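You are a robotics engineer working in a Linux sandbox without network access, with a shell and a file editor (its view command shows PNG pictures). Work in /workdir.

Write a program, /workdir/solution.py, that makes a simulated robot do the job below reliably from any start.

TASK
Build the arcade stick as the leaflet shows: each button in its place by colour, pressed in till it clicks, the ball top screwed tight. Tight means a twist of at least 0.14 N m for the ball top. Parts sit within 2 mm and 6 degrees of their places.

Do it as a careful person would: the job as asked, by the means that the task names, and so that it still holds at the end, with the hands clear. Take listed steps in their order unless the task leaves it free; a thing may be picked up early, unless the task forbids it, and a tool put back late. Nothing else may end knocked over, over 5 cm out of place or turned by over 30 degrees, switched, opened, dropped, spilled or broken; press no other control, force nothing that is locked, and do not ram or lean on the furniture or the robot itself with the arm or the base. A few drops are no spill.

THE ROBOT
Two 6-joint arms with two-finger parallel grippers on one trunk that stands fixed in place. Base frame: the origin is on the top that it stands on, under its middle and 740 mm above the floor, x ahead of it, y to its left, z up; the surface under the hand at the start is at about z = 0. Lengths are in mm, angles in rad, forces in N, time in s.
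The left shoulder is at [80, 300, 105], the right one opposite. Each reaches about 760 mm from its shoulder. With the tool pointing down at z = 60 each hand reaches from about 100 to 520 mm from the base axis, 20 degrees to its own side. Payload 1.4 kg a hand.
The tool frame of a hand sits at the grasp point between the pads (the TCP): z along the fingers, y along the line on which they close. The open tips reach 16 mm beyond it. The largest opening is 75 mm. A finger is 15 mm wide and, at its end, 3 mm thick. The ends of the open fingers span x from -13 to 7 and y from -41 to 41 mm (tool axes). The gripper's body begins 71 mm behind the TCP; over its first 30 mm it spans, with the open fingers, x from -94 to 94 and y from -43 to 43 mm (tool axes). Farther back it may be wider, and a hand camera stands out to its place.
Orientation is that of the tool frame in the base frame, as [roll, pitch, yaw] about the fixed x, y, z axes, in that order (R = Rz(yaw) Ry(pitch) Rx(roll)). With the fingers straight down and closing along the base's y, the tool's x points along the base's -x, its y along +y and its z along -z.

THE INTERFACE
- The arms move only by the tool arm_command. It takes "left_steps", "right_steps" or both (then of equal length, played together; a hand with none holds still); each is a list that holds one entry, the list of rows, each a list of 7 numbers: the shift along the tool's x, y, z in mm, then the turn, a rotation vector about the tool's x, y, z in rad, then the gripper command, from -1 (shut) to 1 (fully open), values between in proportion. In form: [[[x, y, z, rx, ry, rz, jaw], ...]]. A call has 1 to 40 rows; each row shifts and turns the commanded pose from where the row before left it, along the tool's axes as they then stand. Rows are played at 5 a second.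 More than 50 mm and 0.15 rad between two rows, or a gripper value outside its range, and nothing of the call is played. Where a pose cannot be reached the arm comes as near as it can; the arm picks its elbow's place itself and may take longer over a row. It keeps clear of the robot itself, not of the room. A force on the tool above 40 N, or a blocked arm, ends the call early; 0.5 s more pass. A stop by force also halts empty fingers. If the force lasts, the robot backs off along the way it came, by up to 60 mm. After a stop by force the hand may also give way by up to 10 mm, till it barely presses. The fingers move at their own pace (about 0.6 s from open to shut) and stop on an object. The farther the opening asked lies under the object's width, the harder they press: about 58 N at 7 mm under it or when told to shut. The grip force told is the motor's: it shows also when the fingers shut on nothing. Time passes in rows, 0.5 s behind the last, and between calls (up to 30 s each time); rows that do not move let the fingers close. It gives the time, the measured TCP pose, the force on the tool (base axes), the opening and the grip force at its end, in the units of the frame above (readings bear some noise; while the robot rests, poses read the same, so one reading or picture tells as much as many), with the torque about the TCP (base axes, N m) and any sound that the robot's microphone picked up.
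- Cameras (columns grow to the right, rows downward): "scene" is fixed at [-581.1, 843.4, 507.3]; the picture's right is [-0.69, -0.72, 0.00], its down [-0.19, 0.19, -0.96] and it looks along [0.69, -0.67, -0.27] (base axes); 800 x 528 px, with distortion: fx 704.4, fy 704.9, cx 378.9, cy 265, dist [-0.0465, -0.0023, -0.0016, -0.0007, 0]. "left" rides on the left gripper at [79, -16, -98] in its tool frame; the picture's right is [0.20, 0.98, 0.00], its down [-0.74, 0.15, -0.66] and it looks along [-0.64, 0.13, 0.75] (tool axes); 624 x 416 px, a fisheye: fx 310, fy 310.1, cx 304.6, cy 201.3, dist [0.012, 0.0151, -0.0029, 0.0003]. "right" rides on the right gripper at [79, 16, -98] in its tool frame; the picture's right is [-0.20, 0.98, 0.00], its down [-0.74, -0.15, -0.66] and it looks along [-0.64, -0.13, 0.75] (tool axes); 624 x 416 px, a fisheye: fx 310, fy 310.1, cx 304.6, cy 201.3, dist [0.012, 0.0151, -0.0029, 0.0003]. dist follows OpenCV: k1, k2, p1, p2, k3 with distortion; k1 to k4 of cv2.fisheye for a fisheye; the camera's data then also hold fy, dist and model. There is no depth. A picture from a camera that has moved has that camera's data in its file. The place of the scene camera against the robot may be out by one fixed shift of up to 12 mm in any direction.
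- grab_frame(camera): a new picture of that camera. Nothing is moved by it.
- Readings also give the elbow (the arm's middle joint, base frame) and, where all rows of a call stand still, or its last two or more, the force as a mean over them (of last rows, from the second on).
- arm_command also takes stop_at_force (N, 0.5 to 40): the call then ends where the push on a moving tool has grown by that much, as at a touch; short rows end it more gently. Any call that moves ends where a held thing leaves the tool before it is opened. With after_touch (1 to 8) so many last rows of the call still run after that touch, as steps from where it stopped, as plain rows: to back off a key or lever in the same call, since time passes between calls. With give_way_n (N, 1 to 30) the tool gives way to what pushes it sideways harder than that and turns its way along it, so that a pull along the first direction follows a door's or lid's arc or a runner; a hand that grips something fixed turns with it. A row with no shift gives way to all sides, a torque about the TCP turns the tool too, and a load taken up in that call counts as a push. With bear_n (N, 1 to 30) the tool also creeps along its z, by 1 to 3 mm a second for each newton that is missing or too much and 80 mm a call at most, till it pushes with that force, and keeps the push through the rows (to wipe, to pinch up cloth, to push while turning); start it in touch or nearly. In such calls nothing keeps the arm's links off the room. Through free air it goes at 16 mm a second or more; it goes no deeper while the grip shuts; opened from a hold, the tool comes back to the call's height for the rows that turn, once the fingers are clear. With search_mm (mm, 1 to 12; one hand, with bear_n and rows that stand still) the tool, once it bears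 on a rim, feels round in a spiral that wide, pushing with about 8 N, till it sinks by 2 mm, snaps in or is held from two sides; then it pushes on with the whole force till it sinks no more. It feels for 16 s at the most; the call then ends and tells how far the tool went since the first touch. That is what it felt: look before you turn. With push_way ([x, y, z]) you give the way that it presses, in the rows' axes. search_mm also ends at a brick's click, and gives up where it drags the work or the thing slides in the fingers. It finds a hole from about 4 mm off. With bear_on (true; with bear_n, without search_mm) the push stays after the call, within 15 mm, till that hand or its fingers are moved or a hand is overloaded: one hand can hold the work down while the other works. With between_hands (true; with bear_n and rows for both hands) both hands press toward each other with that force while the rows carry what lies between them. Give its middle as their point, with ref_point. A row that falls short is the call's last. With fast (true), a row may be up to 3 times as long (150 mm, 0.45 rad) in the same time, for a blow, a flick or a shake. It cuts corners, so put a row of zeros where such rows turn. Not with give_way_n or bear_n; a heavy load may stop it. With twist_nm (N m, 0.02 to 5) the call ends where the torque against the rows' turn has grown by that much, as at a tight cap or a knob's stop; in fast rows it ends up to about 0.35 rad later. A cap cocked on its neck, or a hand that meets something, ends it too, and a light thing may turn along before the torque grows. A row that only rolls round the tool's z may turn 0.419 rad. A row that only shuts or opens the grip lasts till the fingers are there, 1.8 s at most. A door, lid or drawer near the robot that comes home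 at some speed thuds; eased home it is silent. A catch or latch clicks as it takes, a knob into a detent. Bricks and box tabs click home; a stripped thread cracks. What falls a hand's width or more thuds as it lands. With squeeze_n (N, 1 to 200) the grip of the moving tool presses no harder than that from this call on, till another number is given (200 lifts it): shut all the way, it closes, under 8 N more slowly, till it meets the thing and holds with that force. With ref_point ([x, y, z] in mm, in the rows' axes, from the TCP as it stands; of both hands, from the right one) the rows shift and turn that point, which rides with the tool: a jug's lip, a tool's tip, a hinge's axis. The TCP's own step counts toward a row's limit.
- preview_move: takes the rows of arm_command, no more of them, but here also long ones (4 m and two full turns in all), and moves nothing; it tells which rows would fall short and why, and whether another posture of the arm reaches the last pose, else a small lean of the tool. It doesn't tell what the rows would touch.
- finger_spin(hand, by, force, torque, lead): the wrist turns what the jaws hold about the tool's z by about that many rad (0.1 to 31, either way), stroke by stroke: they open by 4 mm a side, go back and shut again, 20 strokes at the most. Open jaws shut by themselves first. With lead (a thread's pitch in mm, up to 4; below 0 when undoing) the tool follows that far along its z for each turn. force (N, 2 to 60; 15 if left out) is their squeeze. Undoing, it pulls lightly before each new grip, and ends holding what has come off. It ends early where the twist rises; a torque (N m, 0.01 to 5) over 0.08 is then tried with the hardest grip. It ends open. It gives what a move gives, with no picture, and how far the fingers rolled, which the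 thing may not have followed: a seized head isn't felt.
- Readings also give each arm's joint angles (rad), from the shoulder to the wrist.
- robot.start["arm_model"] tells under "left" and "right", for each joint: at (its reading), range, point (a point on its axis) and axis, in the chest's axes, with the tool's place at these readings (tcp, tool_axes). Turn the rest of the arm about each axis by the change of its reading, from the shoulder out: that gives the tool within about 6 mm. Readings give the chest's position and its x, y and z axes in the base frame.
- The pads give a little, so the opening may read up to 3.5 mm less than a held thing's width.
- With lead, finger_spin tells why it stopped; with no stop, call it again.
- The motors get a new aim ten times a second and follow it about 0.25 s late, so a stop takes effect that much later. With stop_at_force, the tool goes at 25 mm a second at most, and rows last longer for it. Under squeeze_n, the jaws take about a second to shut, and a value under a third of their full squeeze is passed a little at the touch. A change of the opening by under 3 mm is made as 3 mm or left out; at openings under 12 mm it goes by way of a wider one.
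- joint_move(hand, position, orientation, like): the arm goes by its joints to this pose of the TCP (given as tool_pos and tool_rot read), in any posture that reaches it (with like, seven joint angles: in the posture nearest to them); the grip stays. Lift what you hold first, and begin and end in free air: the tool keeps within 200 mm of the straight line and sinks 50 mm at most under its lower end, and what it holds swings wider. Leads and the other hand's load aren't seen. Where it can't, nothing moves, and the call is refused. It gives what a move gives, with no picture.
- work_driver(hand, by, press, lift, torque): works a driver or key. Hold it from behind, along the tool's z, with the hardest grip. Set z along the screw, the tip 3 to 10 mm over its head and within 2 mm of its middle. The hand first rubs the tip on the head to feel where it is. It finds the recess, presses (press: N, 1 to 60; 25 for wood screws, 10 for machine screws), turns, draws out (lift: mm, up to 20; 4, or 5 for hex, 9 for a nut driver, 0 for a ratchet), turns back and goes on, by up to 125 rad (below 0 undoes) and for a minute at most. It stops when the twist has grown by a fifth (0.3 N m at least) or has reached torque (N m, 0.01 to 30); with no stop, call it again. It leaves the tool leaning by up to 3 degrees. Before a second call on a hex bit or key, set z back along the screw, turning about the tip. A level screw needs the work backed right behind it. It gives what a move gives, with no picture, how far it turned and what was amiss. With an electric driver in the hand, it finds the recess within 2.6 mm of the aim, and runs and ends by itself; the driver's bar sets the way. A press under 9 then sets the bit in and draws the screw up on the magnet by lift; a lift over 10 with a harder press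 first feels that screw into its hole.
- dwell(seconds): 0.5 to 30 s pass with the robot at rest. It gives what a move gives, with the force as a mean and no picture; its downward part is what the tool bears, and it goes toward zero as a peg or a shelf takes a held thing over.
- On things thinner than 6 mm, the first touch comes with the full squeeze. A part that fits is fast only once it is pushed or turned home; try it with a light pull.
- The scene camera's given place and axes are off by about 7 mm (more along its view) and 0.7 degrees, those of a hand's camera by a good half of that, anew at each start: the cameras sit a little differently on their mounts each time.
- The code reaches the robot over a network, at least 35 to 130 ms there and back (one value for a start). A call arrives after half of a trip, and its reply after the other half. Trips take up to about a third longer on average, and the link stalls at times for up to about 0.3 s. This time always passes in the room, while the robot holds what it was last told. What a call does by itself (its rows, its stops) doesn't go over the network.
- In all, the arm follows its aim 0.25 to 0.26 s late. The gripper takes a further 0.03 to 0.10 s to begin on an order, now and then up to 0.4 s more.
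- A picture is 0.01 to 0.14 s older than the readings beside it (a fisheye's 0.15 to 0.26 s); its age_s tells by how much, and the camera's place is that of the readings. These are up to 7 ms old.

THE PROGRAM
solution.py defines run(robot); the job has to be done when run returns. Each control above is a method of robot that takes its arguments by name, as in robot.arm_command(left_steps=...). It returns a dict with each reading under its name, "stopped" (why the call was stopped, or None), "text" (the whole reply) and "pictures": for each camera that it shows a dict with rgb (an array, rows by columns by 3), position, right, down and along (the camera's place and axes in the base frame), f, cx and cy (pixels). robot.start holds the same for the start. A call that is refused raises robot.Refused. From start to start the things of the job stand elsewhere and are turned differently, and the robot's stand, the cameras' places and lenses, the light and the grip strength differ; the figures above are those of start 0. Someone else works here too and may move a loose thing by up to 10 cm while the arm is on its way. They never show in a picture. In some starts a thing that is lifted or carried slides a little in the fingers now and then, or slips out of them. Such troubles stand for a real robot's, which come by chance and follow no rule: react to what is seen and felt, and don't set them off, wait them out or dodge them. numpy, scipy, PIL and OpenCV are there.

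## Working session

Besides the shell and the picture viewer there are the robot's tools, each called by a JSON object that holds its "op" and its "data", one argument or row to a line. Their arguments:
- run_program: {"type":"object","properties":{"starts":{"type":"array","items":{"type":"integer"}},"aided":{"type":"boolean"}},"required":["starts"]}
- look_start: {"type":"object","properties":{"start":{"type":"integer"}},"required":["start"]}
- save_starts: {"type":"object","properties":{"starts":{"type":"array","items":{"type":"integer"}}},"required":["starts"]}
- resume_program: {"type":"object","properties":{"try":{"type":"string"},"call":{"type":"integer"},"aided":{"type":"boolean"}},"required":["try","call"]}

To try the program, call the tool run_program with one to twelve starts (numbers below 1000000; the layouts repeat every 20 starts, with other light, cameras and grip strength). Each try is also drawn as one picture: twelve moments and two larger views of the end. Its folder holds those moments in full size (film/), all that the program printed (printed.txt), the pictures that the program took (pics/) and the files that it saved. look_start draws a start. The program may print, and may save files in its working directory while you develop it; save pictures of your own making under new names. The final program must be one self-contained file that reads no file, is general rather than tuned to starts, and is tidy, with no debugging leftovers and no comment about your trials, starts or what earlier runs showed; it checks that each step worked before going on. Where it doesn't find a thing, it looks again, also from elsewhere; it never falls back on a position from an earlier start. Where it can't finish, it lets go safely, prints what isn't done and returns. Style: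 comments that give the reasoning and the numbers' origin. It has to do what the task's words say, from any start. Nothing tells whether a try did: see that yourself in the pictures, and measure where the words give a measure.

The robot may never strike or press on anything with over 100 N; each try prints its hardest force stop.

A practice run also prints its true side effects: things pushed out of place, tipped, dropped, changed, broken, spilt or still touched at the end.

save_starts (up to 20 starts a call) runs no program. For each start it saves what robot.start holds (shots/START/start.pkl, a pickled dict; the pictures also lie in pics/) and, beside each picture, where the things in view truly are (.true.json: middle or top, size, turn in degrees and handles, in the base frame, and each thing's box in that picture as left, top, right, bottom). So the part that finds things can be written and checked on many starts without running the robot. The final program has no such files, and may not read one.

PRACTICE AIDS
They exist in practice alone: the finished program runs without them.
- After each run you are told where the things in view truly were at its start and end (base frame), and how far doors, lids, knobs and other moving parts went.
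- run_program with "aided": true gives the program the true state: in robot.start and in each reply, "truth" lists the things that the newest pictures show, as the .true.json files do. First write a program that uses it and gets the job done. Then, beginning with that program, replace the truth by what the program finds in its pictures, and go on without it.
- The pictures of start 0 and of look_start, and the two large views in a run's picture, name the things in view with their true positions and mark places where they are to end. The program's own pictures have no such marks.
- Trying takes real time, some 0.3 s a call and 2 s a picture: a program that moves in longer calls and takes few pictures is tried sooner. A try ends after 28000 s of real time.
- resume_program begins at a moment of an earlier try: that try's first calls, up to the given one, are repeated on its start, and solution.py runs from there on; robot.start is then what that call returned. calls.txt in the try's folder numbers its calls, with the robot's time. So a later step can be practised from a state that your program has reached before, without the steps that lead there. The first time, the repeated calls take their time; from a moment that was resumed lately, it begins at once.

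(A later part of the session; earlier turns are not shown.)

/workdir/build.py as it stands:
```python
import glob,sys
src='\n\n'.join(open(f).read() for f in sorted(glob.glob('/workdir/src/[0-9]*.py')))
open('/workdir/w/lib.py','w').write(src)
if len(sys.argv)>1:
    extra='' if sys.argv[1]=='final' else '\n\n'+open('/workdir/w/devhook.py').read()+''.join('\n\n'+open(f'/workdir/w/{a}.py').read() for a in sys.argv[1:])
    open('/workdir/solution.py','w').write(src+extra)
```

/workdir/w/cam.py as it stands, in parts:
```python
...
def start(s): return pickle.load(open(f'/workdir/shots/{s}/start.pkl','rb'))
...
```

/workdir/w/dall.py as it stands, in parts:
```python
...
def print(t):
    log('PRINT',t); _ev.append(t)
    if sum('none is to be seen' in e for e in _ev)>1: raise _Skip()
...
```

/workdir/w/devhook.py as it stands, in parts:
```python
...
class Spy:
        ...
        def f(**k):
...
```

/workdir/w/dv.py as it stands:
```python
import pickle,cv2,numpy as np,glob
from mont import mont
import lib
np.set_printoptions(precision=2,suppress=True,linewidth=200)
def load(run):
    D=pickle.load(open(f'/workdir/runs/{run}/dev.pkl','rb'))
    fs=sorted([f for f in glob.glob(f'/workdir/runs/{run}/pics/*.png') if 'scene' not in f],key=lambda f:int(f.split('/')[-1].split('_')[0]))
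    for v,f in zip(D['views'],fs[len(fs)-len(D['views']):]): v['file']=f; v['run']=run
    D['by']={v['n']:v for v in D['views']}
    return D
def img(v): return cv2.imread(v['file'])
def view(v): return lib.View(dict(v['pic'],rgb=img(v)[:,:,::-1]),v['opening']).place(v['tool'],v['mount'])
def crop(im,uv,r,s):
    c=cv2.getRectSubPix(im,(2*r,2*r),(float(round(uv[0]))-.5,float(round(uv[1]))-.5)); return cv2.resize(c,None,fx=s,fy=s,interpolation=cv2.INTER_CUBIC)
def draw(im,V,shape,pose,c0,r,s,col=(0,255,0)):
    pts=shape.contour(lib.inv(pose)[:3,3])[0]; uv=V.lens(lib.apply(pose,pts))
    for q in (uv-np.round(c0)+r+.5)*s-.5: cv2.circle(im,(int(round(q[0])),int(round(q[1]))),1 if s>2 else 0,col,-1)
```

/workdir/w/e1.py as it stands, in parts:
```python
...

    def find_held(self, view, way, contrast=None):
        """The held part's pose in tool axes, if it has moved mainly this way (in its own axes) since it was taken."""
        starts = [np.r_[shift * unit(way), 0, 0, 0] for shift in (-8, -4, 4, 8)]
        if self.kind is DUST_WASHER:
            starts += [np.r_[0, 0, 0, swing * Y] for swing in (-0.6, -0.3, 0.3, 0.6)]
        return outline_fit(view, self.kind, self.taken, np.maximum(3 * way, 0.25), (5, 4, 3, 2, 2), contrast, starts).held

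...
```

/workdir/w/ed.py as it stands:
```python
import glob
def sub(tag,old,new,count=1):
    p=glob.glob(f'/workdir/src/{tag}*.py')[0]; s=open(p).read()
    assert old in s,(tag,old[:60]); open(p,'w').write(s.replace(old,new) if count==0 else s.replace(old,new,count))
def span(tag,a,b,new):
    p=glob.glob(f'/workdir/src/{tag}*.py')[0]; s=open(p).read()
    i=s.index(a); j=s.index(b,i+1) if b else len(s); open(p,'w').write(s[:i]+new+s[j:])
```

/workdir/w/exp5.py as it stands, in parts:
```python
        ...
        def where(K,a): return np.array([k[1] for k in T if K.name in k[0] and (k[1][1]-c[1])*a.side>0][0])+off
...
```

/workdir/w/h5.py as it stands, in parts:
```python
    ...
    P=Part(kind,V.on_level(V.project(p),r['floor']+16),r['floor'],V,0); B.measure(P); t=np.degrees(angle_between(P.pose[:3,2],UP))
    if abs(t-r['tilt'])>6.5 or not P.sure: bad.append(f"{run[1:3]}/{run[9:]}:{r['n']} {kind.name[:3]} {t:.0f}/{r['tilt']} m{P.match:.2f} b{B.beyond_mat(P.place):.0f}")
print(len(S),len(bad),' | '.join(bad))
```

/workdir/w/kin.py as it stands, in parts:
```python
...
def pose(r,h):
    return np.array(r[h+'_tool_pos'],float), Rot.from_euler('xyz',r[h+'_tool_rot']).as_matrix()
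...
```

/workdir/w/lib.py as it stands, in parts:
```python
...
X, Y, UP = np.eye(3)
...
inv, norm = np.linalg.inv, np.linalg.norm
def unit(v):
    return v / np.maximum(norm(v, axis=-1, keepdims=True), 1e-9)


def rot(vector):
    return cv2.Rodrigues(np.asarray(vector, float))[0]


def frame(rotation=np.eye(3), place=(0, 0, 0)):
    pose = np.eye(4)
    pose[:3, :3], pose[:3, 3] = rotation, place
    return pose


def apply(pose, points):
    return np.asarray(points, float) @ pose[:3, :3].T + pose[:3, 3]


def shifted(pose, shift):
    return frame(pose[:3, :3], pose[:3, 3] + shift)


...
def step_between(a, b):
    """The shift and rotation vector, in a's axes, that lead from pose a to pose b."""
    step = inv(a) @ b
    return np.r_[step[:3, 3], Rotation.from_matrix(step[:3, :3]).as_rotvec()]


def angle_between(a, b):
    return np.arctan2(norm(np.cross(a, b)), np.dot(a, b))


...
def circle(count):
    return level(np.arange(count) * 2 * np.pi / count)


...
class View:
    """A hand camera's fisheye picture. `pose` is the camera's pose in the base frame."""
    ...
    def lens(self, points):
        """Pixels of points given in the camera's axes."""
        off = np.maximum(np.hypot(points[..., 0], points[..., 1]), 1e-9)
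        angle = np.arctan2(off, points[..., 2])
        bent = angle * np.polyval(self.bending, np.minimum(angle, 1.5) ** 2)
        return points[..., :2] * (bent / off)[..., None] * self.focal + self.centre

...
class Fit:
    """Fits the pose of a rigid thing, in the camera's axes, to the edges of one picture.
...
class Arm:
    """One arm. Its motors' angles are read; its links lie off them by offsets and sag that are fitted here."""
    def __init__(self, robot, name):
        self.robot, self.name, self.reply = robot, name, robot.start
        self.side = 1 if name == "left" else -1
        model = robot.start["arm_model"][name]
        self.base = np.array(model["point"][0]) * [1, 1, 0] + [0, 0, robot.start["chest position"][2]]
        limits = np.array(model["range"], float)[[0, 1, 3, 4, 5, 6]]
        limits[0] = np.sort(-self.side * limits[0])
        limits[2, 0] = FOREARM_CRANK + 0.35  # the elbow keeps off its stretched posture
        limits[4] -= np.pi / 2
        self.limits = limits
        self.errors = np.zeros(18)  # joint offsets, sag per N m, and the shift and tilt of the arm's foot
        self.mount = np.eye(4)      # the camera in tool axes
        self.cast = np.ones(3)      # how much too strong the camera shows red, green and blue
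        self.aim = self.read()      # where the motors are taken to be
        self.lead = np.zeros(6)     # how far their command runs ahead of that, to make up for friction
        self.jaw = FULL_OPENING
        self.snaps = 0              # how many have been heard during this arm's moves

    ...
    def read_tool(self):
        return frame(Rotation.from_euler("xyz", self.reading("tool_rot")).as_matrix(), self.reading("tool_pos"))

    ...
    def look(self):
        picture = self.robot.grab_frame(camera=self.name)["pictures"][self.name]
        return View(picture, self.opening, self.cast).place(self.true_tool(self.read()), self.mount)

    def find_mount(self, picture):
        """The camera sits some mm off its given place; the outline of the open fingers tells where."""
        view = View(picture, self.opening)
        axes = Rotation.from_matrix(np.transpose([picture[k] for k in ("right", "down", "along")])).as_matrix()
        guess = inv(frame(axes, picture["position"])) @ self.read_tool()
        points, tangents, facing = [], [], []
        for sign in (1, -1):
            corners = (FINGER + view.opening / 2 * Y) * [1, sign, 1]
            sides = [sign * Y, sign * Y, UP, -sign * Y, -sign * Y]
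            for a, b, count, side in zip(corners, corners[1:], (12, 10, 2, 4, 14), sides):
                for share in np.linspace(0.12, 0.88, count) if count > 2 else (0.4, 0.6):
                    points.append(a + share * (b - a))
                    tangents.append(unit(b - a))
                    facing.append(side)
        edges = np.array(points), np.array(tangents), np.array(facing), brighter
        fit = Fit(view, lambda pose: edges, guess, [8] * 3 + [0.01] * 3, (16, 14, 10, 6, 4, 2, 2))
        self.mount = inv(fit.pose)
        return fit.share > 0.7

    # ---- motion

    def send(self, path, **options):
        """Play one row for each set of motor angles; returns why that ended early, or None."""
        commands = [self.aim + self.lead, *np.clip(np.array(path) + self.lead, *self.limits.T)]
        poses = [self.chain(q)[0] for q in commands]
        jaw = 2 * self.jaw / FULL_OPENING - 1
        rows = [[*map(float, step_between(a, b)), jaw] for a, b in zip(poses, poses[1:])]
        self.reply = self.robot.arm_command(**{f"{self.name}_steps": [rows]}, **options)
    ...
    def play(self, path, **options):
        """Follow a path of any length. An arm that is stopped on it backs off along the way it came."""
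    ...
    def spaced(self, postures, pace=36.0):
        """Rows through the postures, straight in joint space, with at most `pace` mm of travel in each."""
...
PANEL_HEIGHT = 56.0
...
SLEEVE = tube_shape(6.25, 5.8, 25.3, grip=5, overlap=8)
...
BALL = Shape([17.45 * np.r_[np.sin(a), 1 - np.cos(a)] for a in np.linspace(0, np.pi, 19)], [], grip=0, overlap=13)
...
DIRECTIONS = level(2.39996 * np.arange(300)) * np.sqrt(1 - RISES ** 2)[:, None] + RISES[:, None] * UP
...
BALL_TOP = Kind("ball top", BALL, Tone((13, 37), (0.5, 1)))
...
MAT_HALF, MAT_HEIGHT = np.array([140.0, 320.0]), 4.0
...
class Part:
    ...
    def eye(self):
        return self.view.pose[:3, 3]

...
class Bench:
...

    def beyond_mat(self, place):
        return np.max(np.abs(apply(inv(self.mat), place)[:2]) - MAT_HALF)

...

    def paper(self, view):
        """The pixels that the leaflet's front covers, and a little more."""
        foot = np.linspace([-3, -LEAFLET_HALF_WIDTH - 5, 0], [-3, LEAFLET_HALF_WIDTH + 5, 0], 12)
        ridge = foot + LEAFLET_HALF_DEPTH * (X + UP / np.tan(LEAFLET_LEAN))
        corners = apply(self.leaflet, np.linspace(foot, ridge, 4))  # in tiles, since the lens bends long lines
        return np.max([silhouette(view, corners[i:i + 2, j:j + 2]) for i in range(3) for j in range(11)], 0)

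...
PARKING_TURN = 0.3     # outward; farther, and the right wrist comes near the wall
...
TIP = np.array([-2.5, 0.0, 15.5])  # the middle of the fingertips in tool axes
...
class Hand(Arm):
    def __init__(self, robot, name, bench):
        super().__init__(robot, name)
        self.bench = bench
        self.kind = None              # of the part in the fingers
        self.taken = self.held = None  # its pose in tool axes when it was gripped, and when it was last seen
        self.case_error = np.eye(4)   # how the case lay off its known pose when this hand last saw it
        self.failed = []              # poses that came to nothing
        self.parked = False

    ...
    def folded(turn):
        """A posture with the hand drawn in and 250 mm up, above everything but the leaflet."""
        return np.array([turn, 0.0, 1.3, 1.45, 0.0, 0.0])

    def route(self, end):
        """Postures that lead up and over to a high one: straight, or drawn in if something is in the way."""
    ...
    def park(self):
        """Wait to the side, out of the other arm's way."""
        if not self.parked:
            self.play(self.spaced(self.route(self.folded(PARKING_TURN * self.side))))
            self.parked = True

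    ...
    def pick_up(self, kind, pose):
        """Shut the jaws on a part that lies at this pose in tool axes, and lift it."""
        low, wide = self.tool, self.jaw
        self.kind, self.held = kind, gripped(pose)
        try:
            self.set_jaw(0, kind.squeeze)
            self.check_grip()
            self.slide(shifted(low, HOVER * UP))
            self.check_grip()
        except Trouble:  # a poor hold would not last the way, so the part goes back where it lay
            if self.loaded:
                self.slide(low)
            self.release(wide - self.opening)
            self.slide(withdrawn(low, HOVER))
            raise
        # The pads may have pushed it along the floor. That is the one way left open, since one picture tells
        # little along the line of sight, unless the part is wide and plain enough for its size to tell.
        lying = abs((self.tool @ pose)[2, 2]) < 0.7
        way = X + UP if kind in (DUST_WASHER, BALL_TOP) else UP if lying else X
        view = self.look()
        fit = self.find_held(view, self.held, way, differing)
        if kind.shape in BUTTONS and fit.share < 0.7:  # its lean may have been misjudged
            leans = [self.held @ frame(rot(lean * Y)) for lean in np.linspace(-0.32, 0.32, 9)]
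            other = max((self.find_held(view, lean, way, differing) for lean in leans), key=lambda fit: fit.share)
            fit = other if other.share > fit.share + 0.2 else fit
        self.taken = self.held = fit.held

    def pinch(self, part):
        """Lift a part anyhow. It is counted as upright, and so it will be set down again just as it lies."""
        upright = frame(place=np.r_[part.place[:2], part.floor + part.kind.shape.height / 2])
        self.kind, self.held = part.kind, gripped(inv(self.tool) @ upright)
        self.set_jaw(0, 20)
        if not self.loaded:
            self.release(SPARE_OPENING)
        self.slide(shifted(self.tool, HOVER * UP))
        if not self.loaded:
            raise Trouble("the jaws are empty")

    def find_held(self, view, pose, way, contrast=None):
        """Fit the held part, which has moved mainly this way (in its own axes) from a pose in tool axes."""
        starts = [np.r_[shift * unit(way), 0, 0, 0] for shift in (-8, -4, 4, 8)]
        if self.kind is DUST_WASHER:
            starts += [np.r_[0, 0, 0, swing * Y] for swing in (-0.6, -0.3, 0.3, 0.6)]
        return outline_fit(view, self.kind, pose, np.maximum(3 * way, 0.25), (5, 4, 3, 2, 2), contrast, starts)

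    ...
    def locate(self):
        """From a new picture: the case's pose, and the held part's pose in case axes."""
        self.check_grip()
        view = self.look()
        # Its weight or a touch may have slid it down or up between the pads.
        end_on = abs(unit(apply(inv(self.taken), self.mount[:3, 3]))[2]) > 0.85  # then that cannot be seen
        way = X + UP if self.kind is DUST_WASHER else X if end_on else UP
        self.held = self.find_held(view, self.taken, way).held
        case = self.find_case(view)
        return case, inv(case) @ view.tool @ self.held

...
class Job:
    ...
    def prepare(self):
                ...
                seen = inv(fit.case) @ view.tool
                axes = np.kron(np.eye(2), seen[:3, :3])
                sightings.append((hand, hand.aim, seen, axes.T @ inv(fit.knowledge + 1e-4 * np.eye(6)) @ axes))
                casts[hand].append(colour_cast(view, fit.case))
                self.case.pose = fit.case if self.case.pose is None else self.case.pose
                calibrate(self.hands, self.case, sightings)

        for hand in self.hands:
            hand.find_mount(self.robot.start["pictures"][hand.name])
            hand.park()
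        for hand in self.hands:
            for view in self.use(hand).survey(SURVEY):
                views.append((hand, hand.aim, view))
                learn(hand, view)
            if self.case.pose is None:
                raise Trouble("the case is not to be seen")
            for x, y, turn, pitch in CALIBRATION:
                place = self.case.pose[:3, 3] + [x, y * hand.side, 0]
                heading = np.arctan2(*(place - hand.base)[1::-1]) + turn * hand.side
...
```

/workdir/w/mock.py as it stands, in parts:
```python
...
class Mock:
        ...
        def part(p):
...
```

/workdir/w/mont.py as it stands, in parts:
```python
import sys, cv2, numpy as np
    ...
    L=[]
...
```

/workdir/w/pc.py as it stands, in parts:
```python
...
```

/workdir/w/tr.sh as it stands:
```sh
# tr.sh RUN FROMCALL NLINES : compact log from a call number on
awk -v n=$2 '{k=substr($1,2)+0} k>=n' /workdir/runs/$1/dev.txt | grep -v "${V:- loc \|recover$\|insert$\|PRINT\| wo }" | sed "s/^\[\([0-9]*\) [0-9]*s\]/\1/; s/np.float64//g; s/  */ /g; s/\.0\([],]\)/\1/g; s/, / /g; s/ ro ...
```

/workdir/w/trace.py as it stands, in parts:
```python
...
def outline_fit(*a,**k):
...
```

```bash
cd /workdir/w; cat > /tmp/e.py <<'E'
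from ed import *
span('70','''        view = self.look()
        fit = self.find_held(view, self.held''','''    def pinch(self''','''        self.taken = self.held
        self.taken = self.held = self.find_held(self.look(), way, differing)

''')
span('70','''    def find_held(self, view, pose''','''        starts = [''','''    def find_held(self, view, way, contrast=None):
        """The held part's pose in tool axes, if it has moved mainly this way (in its own axes) since it was taken."""
''')
sub('70','return outline_fit(view, self.kind, pose, np.maximum(3 * way, 0.25), (5, 4, 3, 2, 2), contrast, starts)','return outline_fit(view, self.kind, self.taken, np.maximum(3 * way, 0.25), (5, 4, 3, 2, 2), contrast, starts).held')
sub('70','self.find_held(view, self.taken, way).held','self.find_held(view, way)')
span('60','''    def beyond_mat(self''','''    def paper(self''','''    def mat_edge(self, place):
        """How far a place lies beyond the mat's nearest edge, and the outward direction there."""
        offsets = apply(inv(self.mat), place)[:2]
        k = np.argmax(np.abs(offsets) - MAT_HALF)
        return abs(offsets[k]) - MAT_HALF[k], np.sign(offsets[k]) * self.mat[:3, k]

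    def support(self, place, shape):
        """The height that a part rests on beside the case; over the mat's edge it leans, and sinks by degrees."""
        return np.interp(self.mat_edge(place)[0], [-2, shape.radius - 3, shape.radius], [MAT_HEIGHT, MAT_HEIGHT / 2, 0])

    def at_rest(self, part, seen):
        """The axis of a part that is seen at this pose. Pictures tell a lean poorly; the floor allows only a few."""
        shape, axis = part.kind.shape, self.ball_axis if part.kind is BALL_TOP else seen[:3, 2]
        if shape in BUTTONS and part.floor < PANEL_HEIGHT:
            beyond, outward = self.mat_edge(seen[:3, 3])
            foot, at_edge = shape.radii[0], 0 < beyond < shape.radius + 2
            if axis[2] > 0.87:  # its foot may slope from the mat to the table, which shifts its middle out by 4 mm
                leans = at_edge and (axis @ outward > 0.09 or 5 < beyond < foot - 2)
                return rot(leans * np.arcsin(MAT_HEIGHT / max(foot, foot + beyond - 4)) * np.cross(UP, outward))[:, 2]
            if abs(axis[2]) < 0.3 and not at_edge:  # it lies on its foot and its wider flange
                return unit(unit(axis * [1, 1, 0]) + 0.085 * UP)
        # At these leans the sleeve would topple and the ball roll.
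        return UP if angle_between(axis, UP) < {SLEEVE: 0.5, BALL: 0.3}.get(shape, 0.09) else axis

''')
E
PYTHONPATH=. python3 /tmp/e.py; cd ..; sed -i '/^_FH=\[\]/,$d' w/trace.py; python3 build.py trace drop dall; cd w; sed -i 's/B.beyond_mat(P.place)/B.mat_edge(P.place)[0]/; s/>6.5 or/>4.5 or/' h5.py; (python3 h5.py 0 2 & python3 h5.py 1 2; wait) 2>&1 | tail -5 | cut -c1-700; cd ..; for f in runs/025_*/dev.txt; do awk -v f=$f '/=====/{d=0} /DROPPED/{d=1} /PRINT/{if(!d && $0 !~ /built/){print substr(f,15,3), $0; d=1}}' $f; done | cut -c1-130; grep -h -B2 "TROUBLE.*out of reach" runs/025_*/dev.txt | grep -o "\[[-0-9., ]*\] F.*out of reach.\{0,90\}" | sed 's/ F .*\[.\(row\|stops\)/ \1/' | cut -c1-200 | head -8
```

```text
400 8 18/106:110 tea 0/17 m1.55 b3 | 23/149:404 pur 79/74 m1.59 b4 | 24/150:314 red 0/15 m1.50 b3 | 24/151:62 whi 0/0 m1.14 b-65 | 24/151:595 tea 81/87 m1.58 b12 | 24/154:377 pur 0/35 m0.31 b-127 | 24/154:499 pur 43/35 m1.36 b-115 | 24/159:371 pur 178/168 m1.66 b38
400 7 18/106:297 tea 0/0 m0.86 b56 | 23/141:220 red 14/19 m1.65 b7 | 23/143:321 pur 168/180 m1.61 b-81 | 23/149:221 yel 94/85 m1.86 b14 | 24/152:107 whi 0/91 m1.31 b-17 | 24/154:405 pur 37/30 m1.48 b-130 | 24/159:447 pur 0/85 m0.87 b59
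163 [69 151s] PRINT white button: the jaws stand at 17 mm
163 [920 1466s] PRINT teal button: it is not between the fingers
166 [126 268s] PRINT white button: the left arm stopped: out of reach
166 [502 910s] PRINT teal button: none is to be seen where a hand can take it
169 [132 341s] PRINT white button: none is to be seen where a hand can take it
[156.3, -235.7, 85.0] F [-1.3, 0.1, 0.8] M [-0.03, -0.03, -0.02] w 46.8 0.0 ["right hand out of reach, approached as far as the arm can: row 8 (row 8: the arm would meet the robot's body; sho
[120.5, -59.2, 40.5] F [-0.1, -0.7, 1.4] M [-0.02, -0.03, 0.01] w 46.8 0.0 ["right hand out of reach, approached as far as the arm can: row 2 (row 2: the arm would meet the robot's body; sho
[31.9, -154.7, 40.2] F [-0.5, 1.0, 2.3] M [-0.01, 0.0, 0.03] w 42.2 0.1 ["right hand out of reach, approached as far as the arm can: row 4 (row 4: the arm would meet the robot's body; sho
[32.5, -155.2, 41.0] F [-0.3, 1.4, -0.3] M [0.04, 0.01, 0.04] w 42.2 0.1 ["right hand out of reach, approached as far as the arm can: row 1 (row 1: the arm would meet the robot's body; sho
[72.1, 7.8, 200.2] F [0.5, 2.6, 0.8] M [0.01, 0.02, -0.02] w 42.2 0.0 ["right hand out of reach, approached as far as the arm can: row 14 (row 14: the arm would meet the robot's body; s
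[25.0, -157.1, 50.0] F [-0.1, 0.5, 2.1] M [-0.02, -0.01, 0.0] w 41.8 0.1 ["right hand out of reach, approached as far as the arm can: row 2 (row 2: the arm would meet the robot's body; sho
[42.4, -161.4, 71.3] F [-1.7, 2.2, -0.1] M [-0.02, 0.0, 0.01] w 41.8 0.1 ["left hand out of reach, approached as far as the arm can: row 23 (row 23: the arm would meet the robot's body; s
[127.3, 89.2, 60.1] F [1.7, -0.2, 2.5] M [0.25, 0.15, -0.06] w 42.1 0.0 ["left hand out of reach, approached as far as the arm can: row 1 (row 1: the arm would meet the robot's body; sho
```

```bash
cd /workdir; W=110 sh w/tr.sh 025_start163 59 14 | tail -n +5; echo; W=110 sh w/tr.sh 025_start163 912 8;  echo; W=110 sh w/tr.sh 025_start166 120 7; echo; W=110 sh w/tr.sh 025_start169 122 9
```

```text
59 meas white v39 d347 True 2.00 [407 -328 20] tilt 0/0 err [-0.4 -0.5 0.1]
59 case [309.3 -65.1 56] leaflet [168.2 -3.3 -56] 0.0 true None clutter 52 spots 283
59 left [1 -3 -10 4 19 56 0 1 2 5 12 -0] [7.4 -1.3 -0.8] [3 -8]
59 right [9 -9 43 -130 -25 -39 0 1 -0 -14 -2 1] [-7.4 1.3 2.8] [-10 -5]
59 parts 14 [('dust w' 202 154.0) ('shaft ' 275 121.0) ('teal b' 324 123.0) ('teal b' 425 121.0) ('red bu' 263
59 ===== white button 0 t 102.1
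59 travel R [403 -328 68] pitch 0.20 j6 0.1
61 meas white v61 d169 True 1.74 [403 -322 21] tilt 1/0 err [-3.7 5.2 1.4]
61 travel R [399 -322 70] pitch 0.20 j6 0.1
63 meas white v63 d173 True 1.79 [403 -322 22] tilt 1/0 err [-3.9 5.5 1.7]

913 meas teal v913 d176 True 1.37 [457 48 18] tilt 83/76 err [-2.6 3.2 0.6]
913 travel R [442 50 57] pitch 0.44 j6 -0.9
915 meas teal v915 d169 True 1.51 [459 58 16] tilt 80/76 err [-2.8 10.1 -0.5]
915 travel R [444 59 55] pitch 0.50 j6 -0.8
917 meas teal v917 d168 True 1.48 [458 57 15] tilt 80/76 err [-2.8 9.2 -2]
919 meas teal v919 d153 False 0.25 [458 57 15] tilt 85/76 err [-3.1 9.2 -2]
920 TROUBLE in fetch it is not between the fingers
933 meas teal v925 d422 True 1.56 [462 45 17] tilt 86/76 err [-2.6 0.9 0.4]

120 travel L [136 86 77] pitch 0.30 j6 -0.0
122 meas white v122 d178 True 1.73 [139 78 13] tilt 93/85 err [0.7 -0 -0.2]
122 travel L [134 94 50] pitch 0.79 j6 0.0
124 meas white v124 d154 True 1.21 [140 78 12] tilt 88/85 err [1.6 -0.1 -0.6]
125 > [127.3 89.2 60.1] F [1.7 -0.2 2.5] M [0.25 0.15 -0.06] w 42.1 0.0 ["left hand out of reach approached as
126 TROUBLE in slide the left arm stopped: out of reach
129 meas white v129 d370 True 1.87 [137 79 13] tilt 84/85 err [1.7 -0.4 -0.2]

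122 in_place True [66. 22. -7.]
122 travel L [403 14 87] pitch 0.30 j6 0.5
125 > [407.1 -3.8 85.2] F [0.8 -0.5 11.1] M [0.04 0.09 0.02] w 0.0 42.5 ['heard: snap'] 
126 pressed
126 ===== white button 1 t 250.3
126 travel L [409 155 62] pitch -0.20 j6 1.3
128 meas dust v128 d257 True 1.50 [235 210 12] tilt 0/0 err [1.1 2.4 -0.1]
128 meas white v128 d168 True 1.62 [409 151 20] tilt 23/0 err [0.8 -0.6 0.3]
128 travel L [411 154 62] pitch -0.20 j6 1.3
```

```bash
cd /workdir; V=zzz W=130 sh w/tr.sh 025_start163 64 18; grep -h "\] case " runs/02[345]_*/dev.txt | sed 's/.*case \[\([0-9.]*\), \([-0-9.]*\).*/\1 \2/' | awk '{x=($1>325)?$1-350:$1-300; y=$2+64; y=y-50*int((y+25)/50); printf "%.0f,%.0f ", x, y}'; echo; cd w; python3 - <<'E'
from dv import *; from lib import *; import types
for s in range(160,170):
    D=load(f'025_start{s}'); o=[]
    for h in('left','right'):
        A=Arm(types.SimpleNamespace(start=D['start']),h); ok=A.find_mount(D['start']['pictures'][h]); o+=[int(ok),*A.mount[:3,3].round(1)]
    print(s,*o)
E
python3 pc.py 025_start163:63:403,-322,22 025_start163:65:403,-322,22 025_start163:913:459,50,17 025_start163:917:459,50,17
```

```text
65 meas white v65 d148 True 1.53 [402 -323 22] tilt 0/0 err [-4.9 4.9 1.6]
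69 TROUBLE in pick_up the jaws stand at 17 mm
69 PRINT white button: the jaws stand at 17 mm
69 recover
78 meas white v78 d352 True 1.99 [408 -328 20] tilt 0/0 err [-1.1 -0.1 0.2]
82 travel R [404 -326 69] pitch 0.20 j6 -0.4
84 meas white v84 d169 True 1.81 [407 -319 22] tilt 0/0 err [-4.7 6.1 1.5]
84 travel R [403 -317 70] pitch 0.20 j6 -0.4
86 meas white v86 d171 True 1.85 [407 -319 21] tilt 0/0 err [-4.3 6.2 1.4]
88 meas white v88 d150 True 1.77 [406 -318 22] tilt 1/0 err [-6 6.3 1.6]
92 TROUBLE in pick_up the jaws stand at 17 mm
92 PRINT white button: the jaws stand at 17 mm
92 recover
101 meas white v101 d350 True 1.90 [409 -324 20] tilt 0/0 err [-0.7 -0.3 0.1]
105 travel R [406 -326 68] pitch 0.20 j6 0.6
107 meas white v107 d169 True 1.75 [403 -322 22] tilt 1/0 err [-4 4.1 1.7]
107 travel R [400 -324 70] pitch 0.20 j6 0.6
109 meas white v109 d174 True 1.72 [404 -322 22] tilt 1/0 err [-3.6 3.8 1.8]
-2,-1 -0,-2 7,2 12,-0 -8,-2 3,-2 1,-1 6,-1 11,-6 -7,4 11,3 9,-2 8,-0 -7,3 -7,-5 -4,-4 -1,4 -10,-3 -4,-8 7,0 -2,-1 -1,-2 7,2 9,-1 -8,-3 3,-2 1,-1 7,-1 11,-6 -7,3 Traceback (most recent call last):
  File "<stdin>", line 5, in <module>
KeyError: 'pictures'
```

View /workdir/w/o.png

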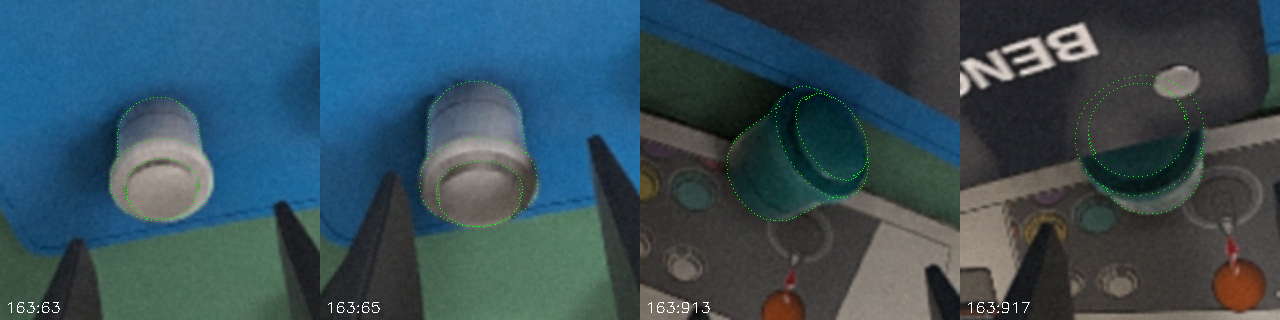

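```bash
cd /workdir/w; python3 - <<'E'
from dv import *; from lib import *
for r in ['023_start143']+[f'025_start{s}' for s in range(160,170)]:
    D=load(r); o=[]
    for h in('left','right'):
        v=[v for v in D['views'] if v['h']==h][0]; o+=[v['mount'][:3,3].round(1)]
    print(r,*o)
E
ls ../runs/025_start163/pics | head -4; grep "PRINT" ../runs/025_start163/dev.txt | grep -v purpose | cut -c1-90; grep -h "\] \(left\|right\) \[" ../runs/023_start143/dev.txt | sed 's/\.0//g'
```

```text
023_start143 [ 72.3 -11.4 -91.9] [ 83.2  15.4 -99. ]
025_start160 [ 79.2 -14.5 -95.1] [ 78.9  17.5 -92.6]
025_start161 [ 77.8 -16.8 -98.4] [ 77.8  16.5 -99.1]
025_start162 [ 82.6 -18.1 -95.8] [ 76.   16.6 -92.4]
025_start163 [  77.3  -16.2 -102.6] [  81.3   16.4 -106.7]
025_start164 [ 78.6 -15.9 -96.2] [ 78.3  15.1 -97. ]
025_start165 [ 76.8 -19.2 -94.8] [ 77.   17.8 -97. ]
025_start166 [ 81.4 -16.1 -97. ] [ 79.6  11.8 -94.6]
025_start167 [ 80.  -15.8 -98.9] [ 72.   17.8 -94. ]
025_start168 [ 78.7 -19.5 -93. ] [  74.9   16.9 -100. ]
025_start169 [ 80.5 -17.9 -99.2] [  86.1   17.7 -101.8]
000_left.json
000_left.png
000_right.json
000_right.png
[69 151s] PRINT white button: the jaws stand at 17 mm
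[92 194s] PRINT white button: the jaws stand at 17 mm
[364 609s] PRINT purple button: the jaws stand at 28 mm
[384 635s] PRINT purple button: the right arm stopped: out of reach
[493 799s] PRINT purple button: the jaws stand at 28 mm
[704 1147s] PRINT yellow button: the jaws stand at 26 mm
[729 1179s] PRINT yellow button: the jaws stand at 28 mm
[843 1337s] PRINT yellow button: it does not go into its place
[920 1466s] PRINT teal button: it is not between the fingers
[946 1518s] PRINT teal button: the left arm stopped: stopped in row 20 (left hand): the he
[993 1570s] PRINT teal button: the right arm stopped: out of reach
[1019 1597s] PRINT teal button: the jaws stand at 0 mm
[1043 1626s] PRINT teal button: the jaws stand at 0 mm
[1204 1895s] PRINT teal button: it does not go into its place
[1341 2103s] PRINT dust washer: it is never where it was last seen
[1654 2681s] PRINT The arcade stick is built.
[59 135s] left [3, -0, -7, -0, 19, 59, 0, 1, 2, 5, 13, -1] [9.9, 0.1, 0.1] [3, -10]
[59 135s] right [10, -1, -12, -93, -29, -44, 0, 1, 2, 4, 9, 1] [-9.9, -0.1, 1.8] [-2, -3]
```

```bash
cd /workdir/w; cat > h10.py <<'E'
"""mount fits on start pictures"""
from dv import *; from lib import *; import lib,types,json,sys,glob
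F=lib.Fit; last=[]
class G(F):
    def __init__(s,v,e,g,*a,**k): super().__init__(v,e,g,*a,**k); last.append((s,v,e,g))
lib.Fit=G
def go(run,h,st=None):
    st=st or pickle.load(open(f'../runs/{run}/dev.pkl','rb'))['start']; j=json.load(open(f'../runs/{run}/pics/000_{h}.json')); im=cv2.imread(f'../runs/{run}/pics/000_{h}.png')
    A=Arm(types.SimpleNamespace(start=st),h); last.clear(); A.find_mount(dict(j,rgb=im[...,::-1])); return A,im
if __name__=='__main__':
    R=[];ims=[]
    for d in sorted(glob.glob('../runs/02[1-5]_*')+glob.glob('../runs/018_*')):
        run=d.split('/')[-1]
        try: st=pickle.load(open(f'{d}/dev.pkl','rb'))['start']
        except Exception: continue
        for h in('left','right'):
            A,im=go(run,h,st); f,v,e,g=last[-1]; s=step_between(g,f.pose); R.append([f.share,*(A.mount[:3,3]-inv(g)[:3,3]),*np.degrees(s[3:])])
            if f.share<.8 or run=='025_start163': print(run,h,np.round(R[-1],2))
            if run=='025_start163':
                im=cv2.resize((255*(im/255.)**.6).astype(np.uint8),None,fx=2,fy=2,interpolation=cv2.INTER_CUBIC)
                for q in v.lens(apply(f.pose,e(0)[0]))*2+.5: cv2.circle(im,(int(q[0]),int(q[1])),1,(0,255,0),-1)
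                ims.append(im[380:,150:1100])
    print(np.percentile(R,[0,5,50,95,100],0)); cv2.imwrite('o.png',np.vstack(ims))
E
python3 h10.py
```

```text
023_start143 right [ 0.73  4.57 -1.95 -0.99 -0.03  0.41 -0.1 ]
024_start150 right [ 0.8   0.13 -3.25 -0.66 -0.16  0.14 -0.14]
024_start156 right [ 0.8   0.12  0.63 -0.89 -0.12  0.13  0.11]
025_start163 left [ 0.92 -0.25  0.19 -4.37 -0.11  0.11 -0.09]
025_start163 right [ 0.57  3.45 -0.29 -8.8   0.58  0.39 -0.52]
025_start167 right [ 0.77 -6.61  2.83  3.79  0.35  0.22  0.37]
025_start169 right [ 0.79  8.02  2.28 -3.84  0.21  0.4   0.29]
[[ 0.57 -8.64 -7.63 -8.8  -0.45 -0.4  -0.52]
 [ 0.8  -5.69 -4.36 -5.1  -0.27 -0.05 -0.31]
 [ 0.91 -0.21 -0.22  0.64  0.04  0.29  0.02]
 [ 0.95  3.35  3.78  5.29  0.4   0.61  0.38]
 [ 0.96  8.17  5.6   7.39  0.58  0.78  0.64]]
```

View /workdir/w/o.png

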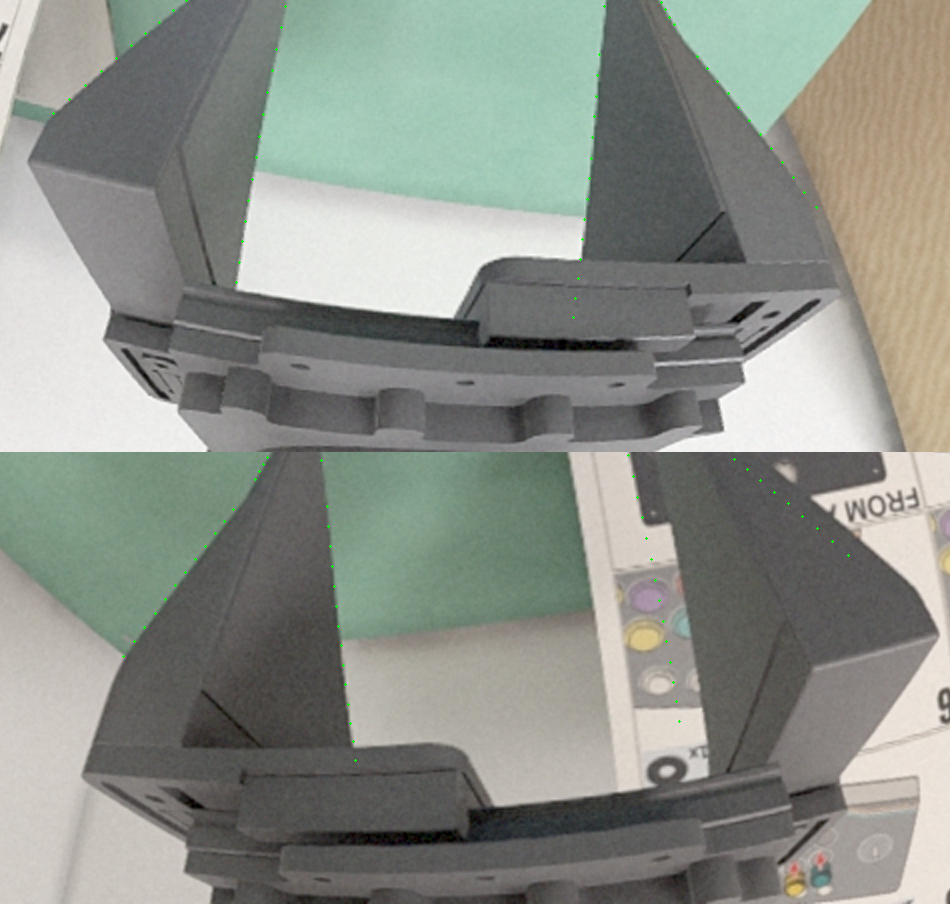

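```bash
cd /workdir/w; cat > /tmp/e.py <<'E'
from ed import *
sub('30','''        self.errors = np.zeros(18)''','''        picture = robot.start["pictures"][name]
        axes = Rotation.from_matrix(np.transpose([picture[k] for k in ("right", "down", "along")])).as_matrix()
        self.given_mount = inv(self.read_tool()) @ frame(axes, picture["position"])
        self.mount, self.mount_match = self.given_mount, 0.0  # the camera in tool axes, and how well that fits
        self.errors = np.zeros(18)''')
sub('30','''        self.mount = np.eye(4)      # the camera in tool axes
''','')
span('30','    def find_mount(self, picture):','        points, tangents, facing = [], [], []','''    def find_mount(self, view):
        """The camera sits some mm off its given place; the outline of the open fingers tells where."""
''')
span('30','        fit = Fit(view, lambda pose: edges','    # ---- motion','''        guess = inv(self.given_mount)
        for shift in 7 * DIRECTIONS[::15]:  # from a single start, the fit may catch on lines behind the fingers
            fit = Fit(view, lambda pose: edges, guess, [8] * 3 + [0.01] * 3, (14, 10, 6, 4, 2, 2), shifted(guess, shift))
            if fit.share > self.mount_match:
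                self.mount, self.mount_match = inv(fit.pose), fit.share

''')
sub('80','''            hand.find_mount(self.robot.start["pictures"][hand.name])
            hand.park()
''','''            hand.find_mount(hand.look())
            for turn in (-0.6, -0.2, PARKING_TURN):
                if hand.mount_match < 0.85:  # against a plain ground, nine tenths of the outline are found
                    hand.play(hand.spaced(hand.route(hand.folded(turn * hand.side))))
                    hand.find_mount(hand.look())
            hand.park()
''')
E
PYTHONPATH=. python3 /tmp/e.py; cd ..; python3 build.py trace; cd w; cat > h10.py <<'E'
"""mount fits on start pictures"""
from dv import *; from lib import *; import lib,types,json,sys,glob,time
R=[]
for d in sorted(glob.glob('../runs/02[1-5]_*')+glob.glob('../runs/018_*')):
    run=d.split('/')[-1]
    try: D=pickle.load(open(f'{d}/dev.pkl','rb'))
    except Exception: continue
    for h in('left','right'):
        st=D['start']; st['pictures']={h:dict(json.load(open(f'{d}/pics/000_{h}.json')),rgb=cv2.imread(f'{d}/pics/000_{h}.png')[...,::-1])}
        A=Arm(types.SimpleNamespace(start=st),h); t=time.time(); A.find_mount(View(st['pictures'][h],A.opening)); old=[v for v in D['views'] if v['h']==h][0]['mount']
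        R.append([A.mount_match,*(apply(inv(A.mount),TIP)-apply(inv(old),TIP)),time.time()-t])
        if A.mount_match<.85 or norm(R[-1][1:4])>.5: print(run,h,np.round(R[-1],2),(A.mount-A.given_mount)[:3,3])
print(np.percentile(R,[0,5,50,95,100],0))
E
python3 h10.py
```

```text
018_start117 right [ 0.85 -0.01  0.01 -0.02  0.21] [ 0.87  5.58 -4.57]
023_start142 right [ 0.82 -0.    0.   -0.01  0.21] [-3.11 -0.66 -1.9 ]
023_start143 right [ 0.75 -0.02 -0.    0.03  0.21] [ 4.54 -1.86 -1.03]
023_start144 left [ 0.85  0.    0.   -0.01  0.21] [ 0.11  2.22 -3.67]
023_start145 left [ 0.85  0.    0.   -0.    0.21] [ 0.99 -0.26 -0.69]
023_start146 left [ 0.81 -0.    0.    0.    0.21] [-2.06 -1.6  -2.94]
023_start149 right [ 0.82  0.   -0.   -0.01  0.2 ] [-2.23 -1.35  3.54]
024_start150 right [ 0.81  0.07 -0.1   0.2   0.2 ] [ 0.09 -3.71 -1.01]
024_start152 left [ 0.83  0.01 -0.01  0.    0.2 ] [ 0.9  -1.05  0.53]
024_start156 right [ 0.81  0.    0.02 -0.01  0.22] [ 0.1   0.63 -0.9 ]
025_start160 right [0.85 0.   0.01 0.   0.19] [1.46 0.73 5.18]
025_start161 right [ 0.82  0.    0.01 -0.    0.2 ] [-0.09  0.8  -1.06]
025_start163 right [  0.74   3.17   2.04 -12.01   0.19] [-2.48 -4.16  1.44]
025_start164 left [ 0.85  0.01 -0.01  0.02  0.19] [-0.04 -0.91  1.66]
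025_start167 right [0.77 0.   0.01 0.01 0.19] [-6.63  2.82  3.77]
025_start169 right [ 0.8   0.   -0.01  0.01  0.18] [ 8.    2.27 -3.88]
[[  0.74  -0.03  -0.1  -12.01   0.18]
 [  0.81  -0.01  -0.01  -0.01   0.19]
 [  0.92   0.     0.     0.     0.2 ]
 [  0.95   0.01   0.01   0.03   0.22]
 [  0.96   3.17   2.04   0.23   0.23]]
```

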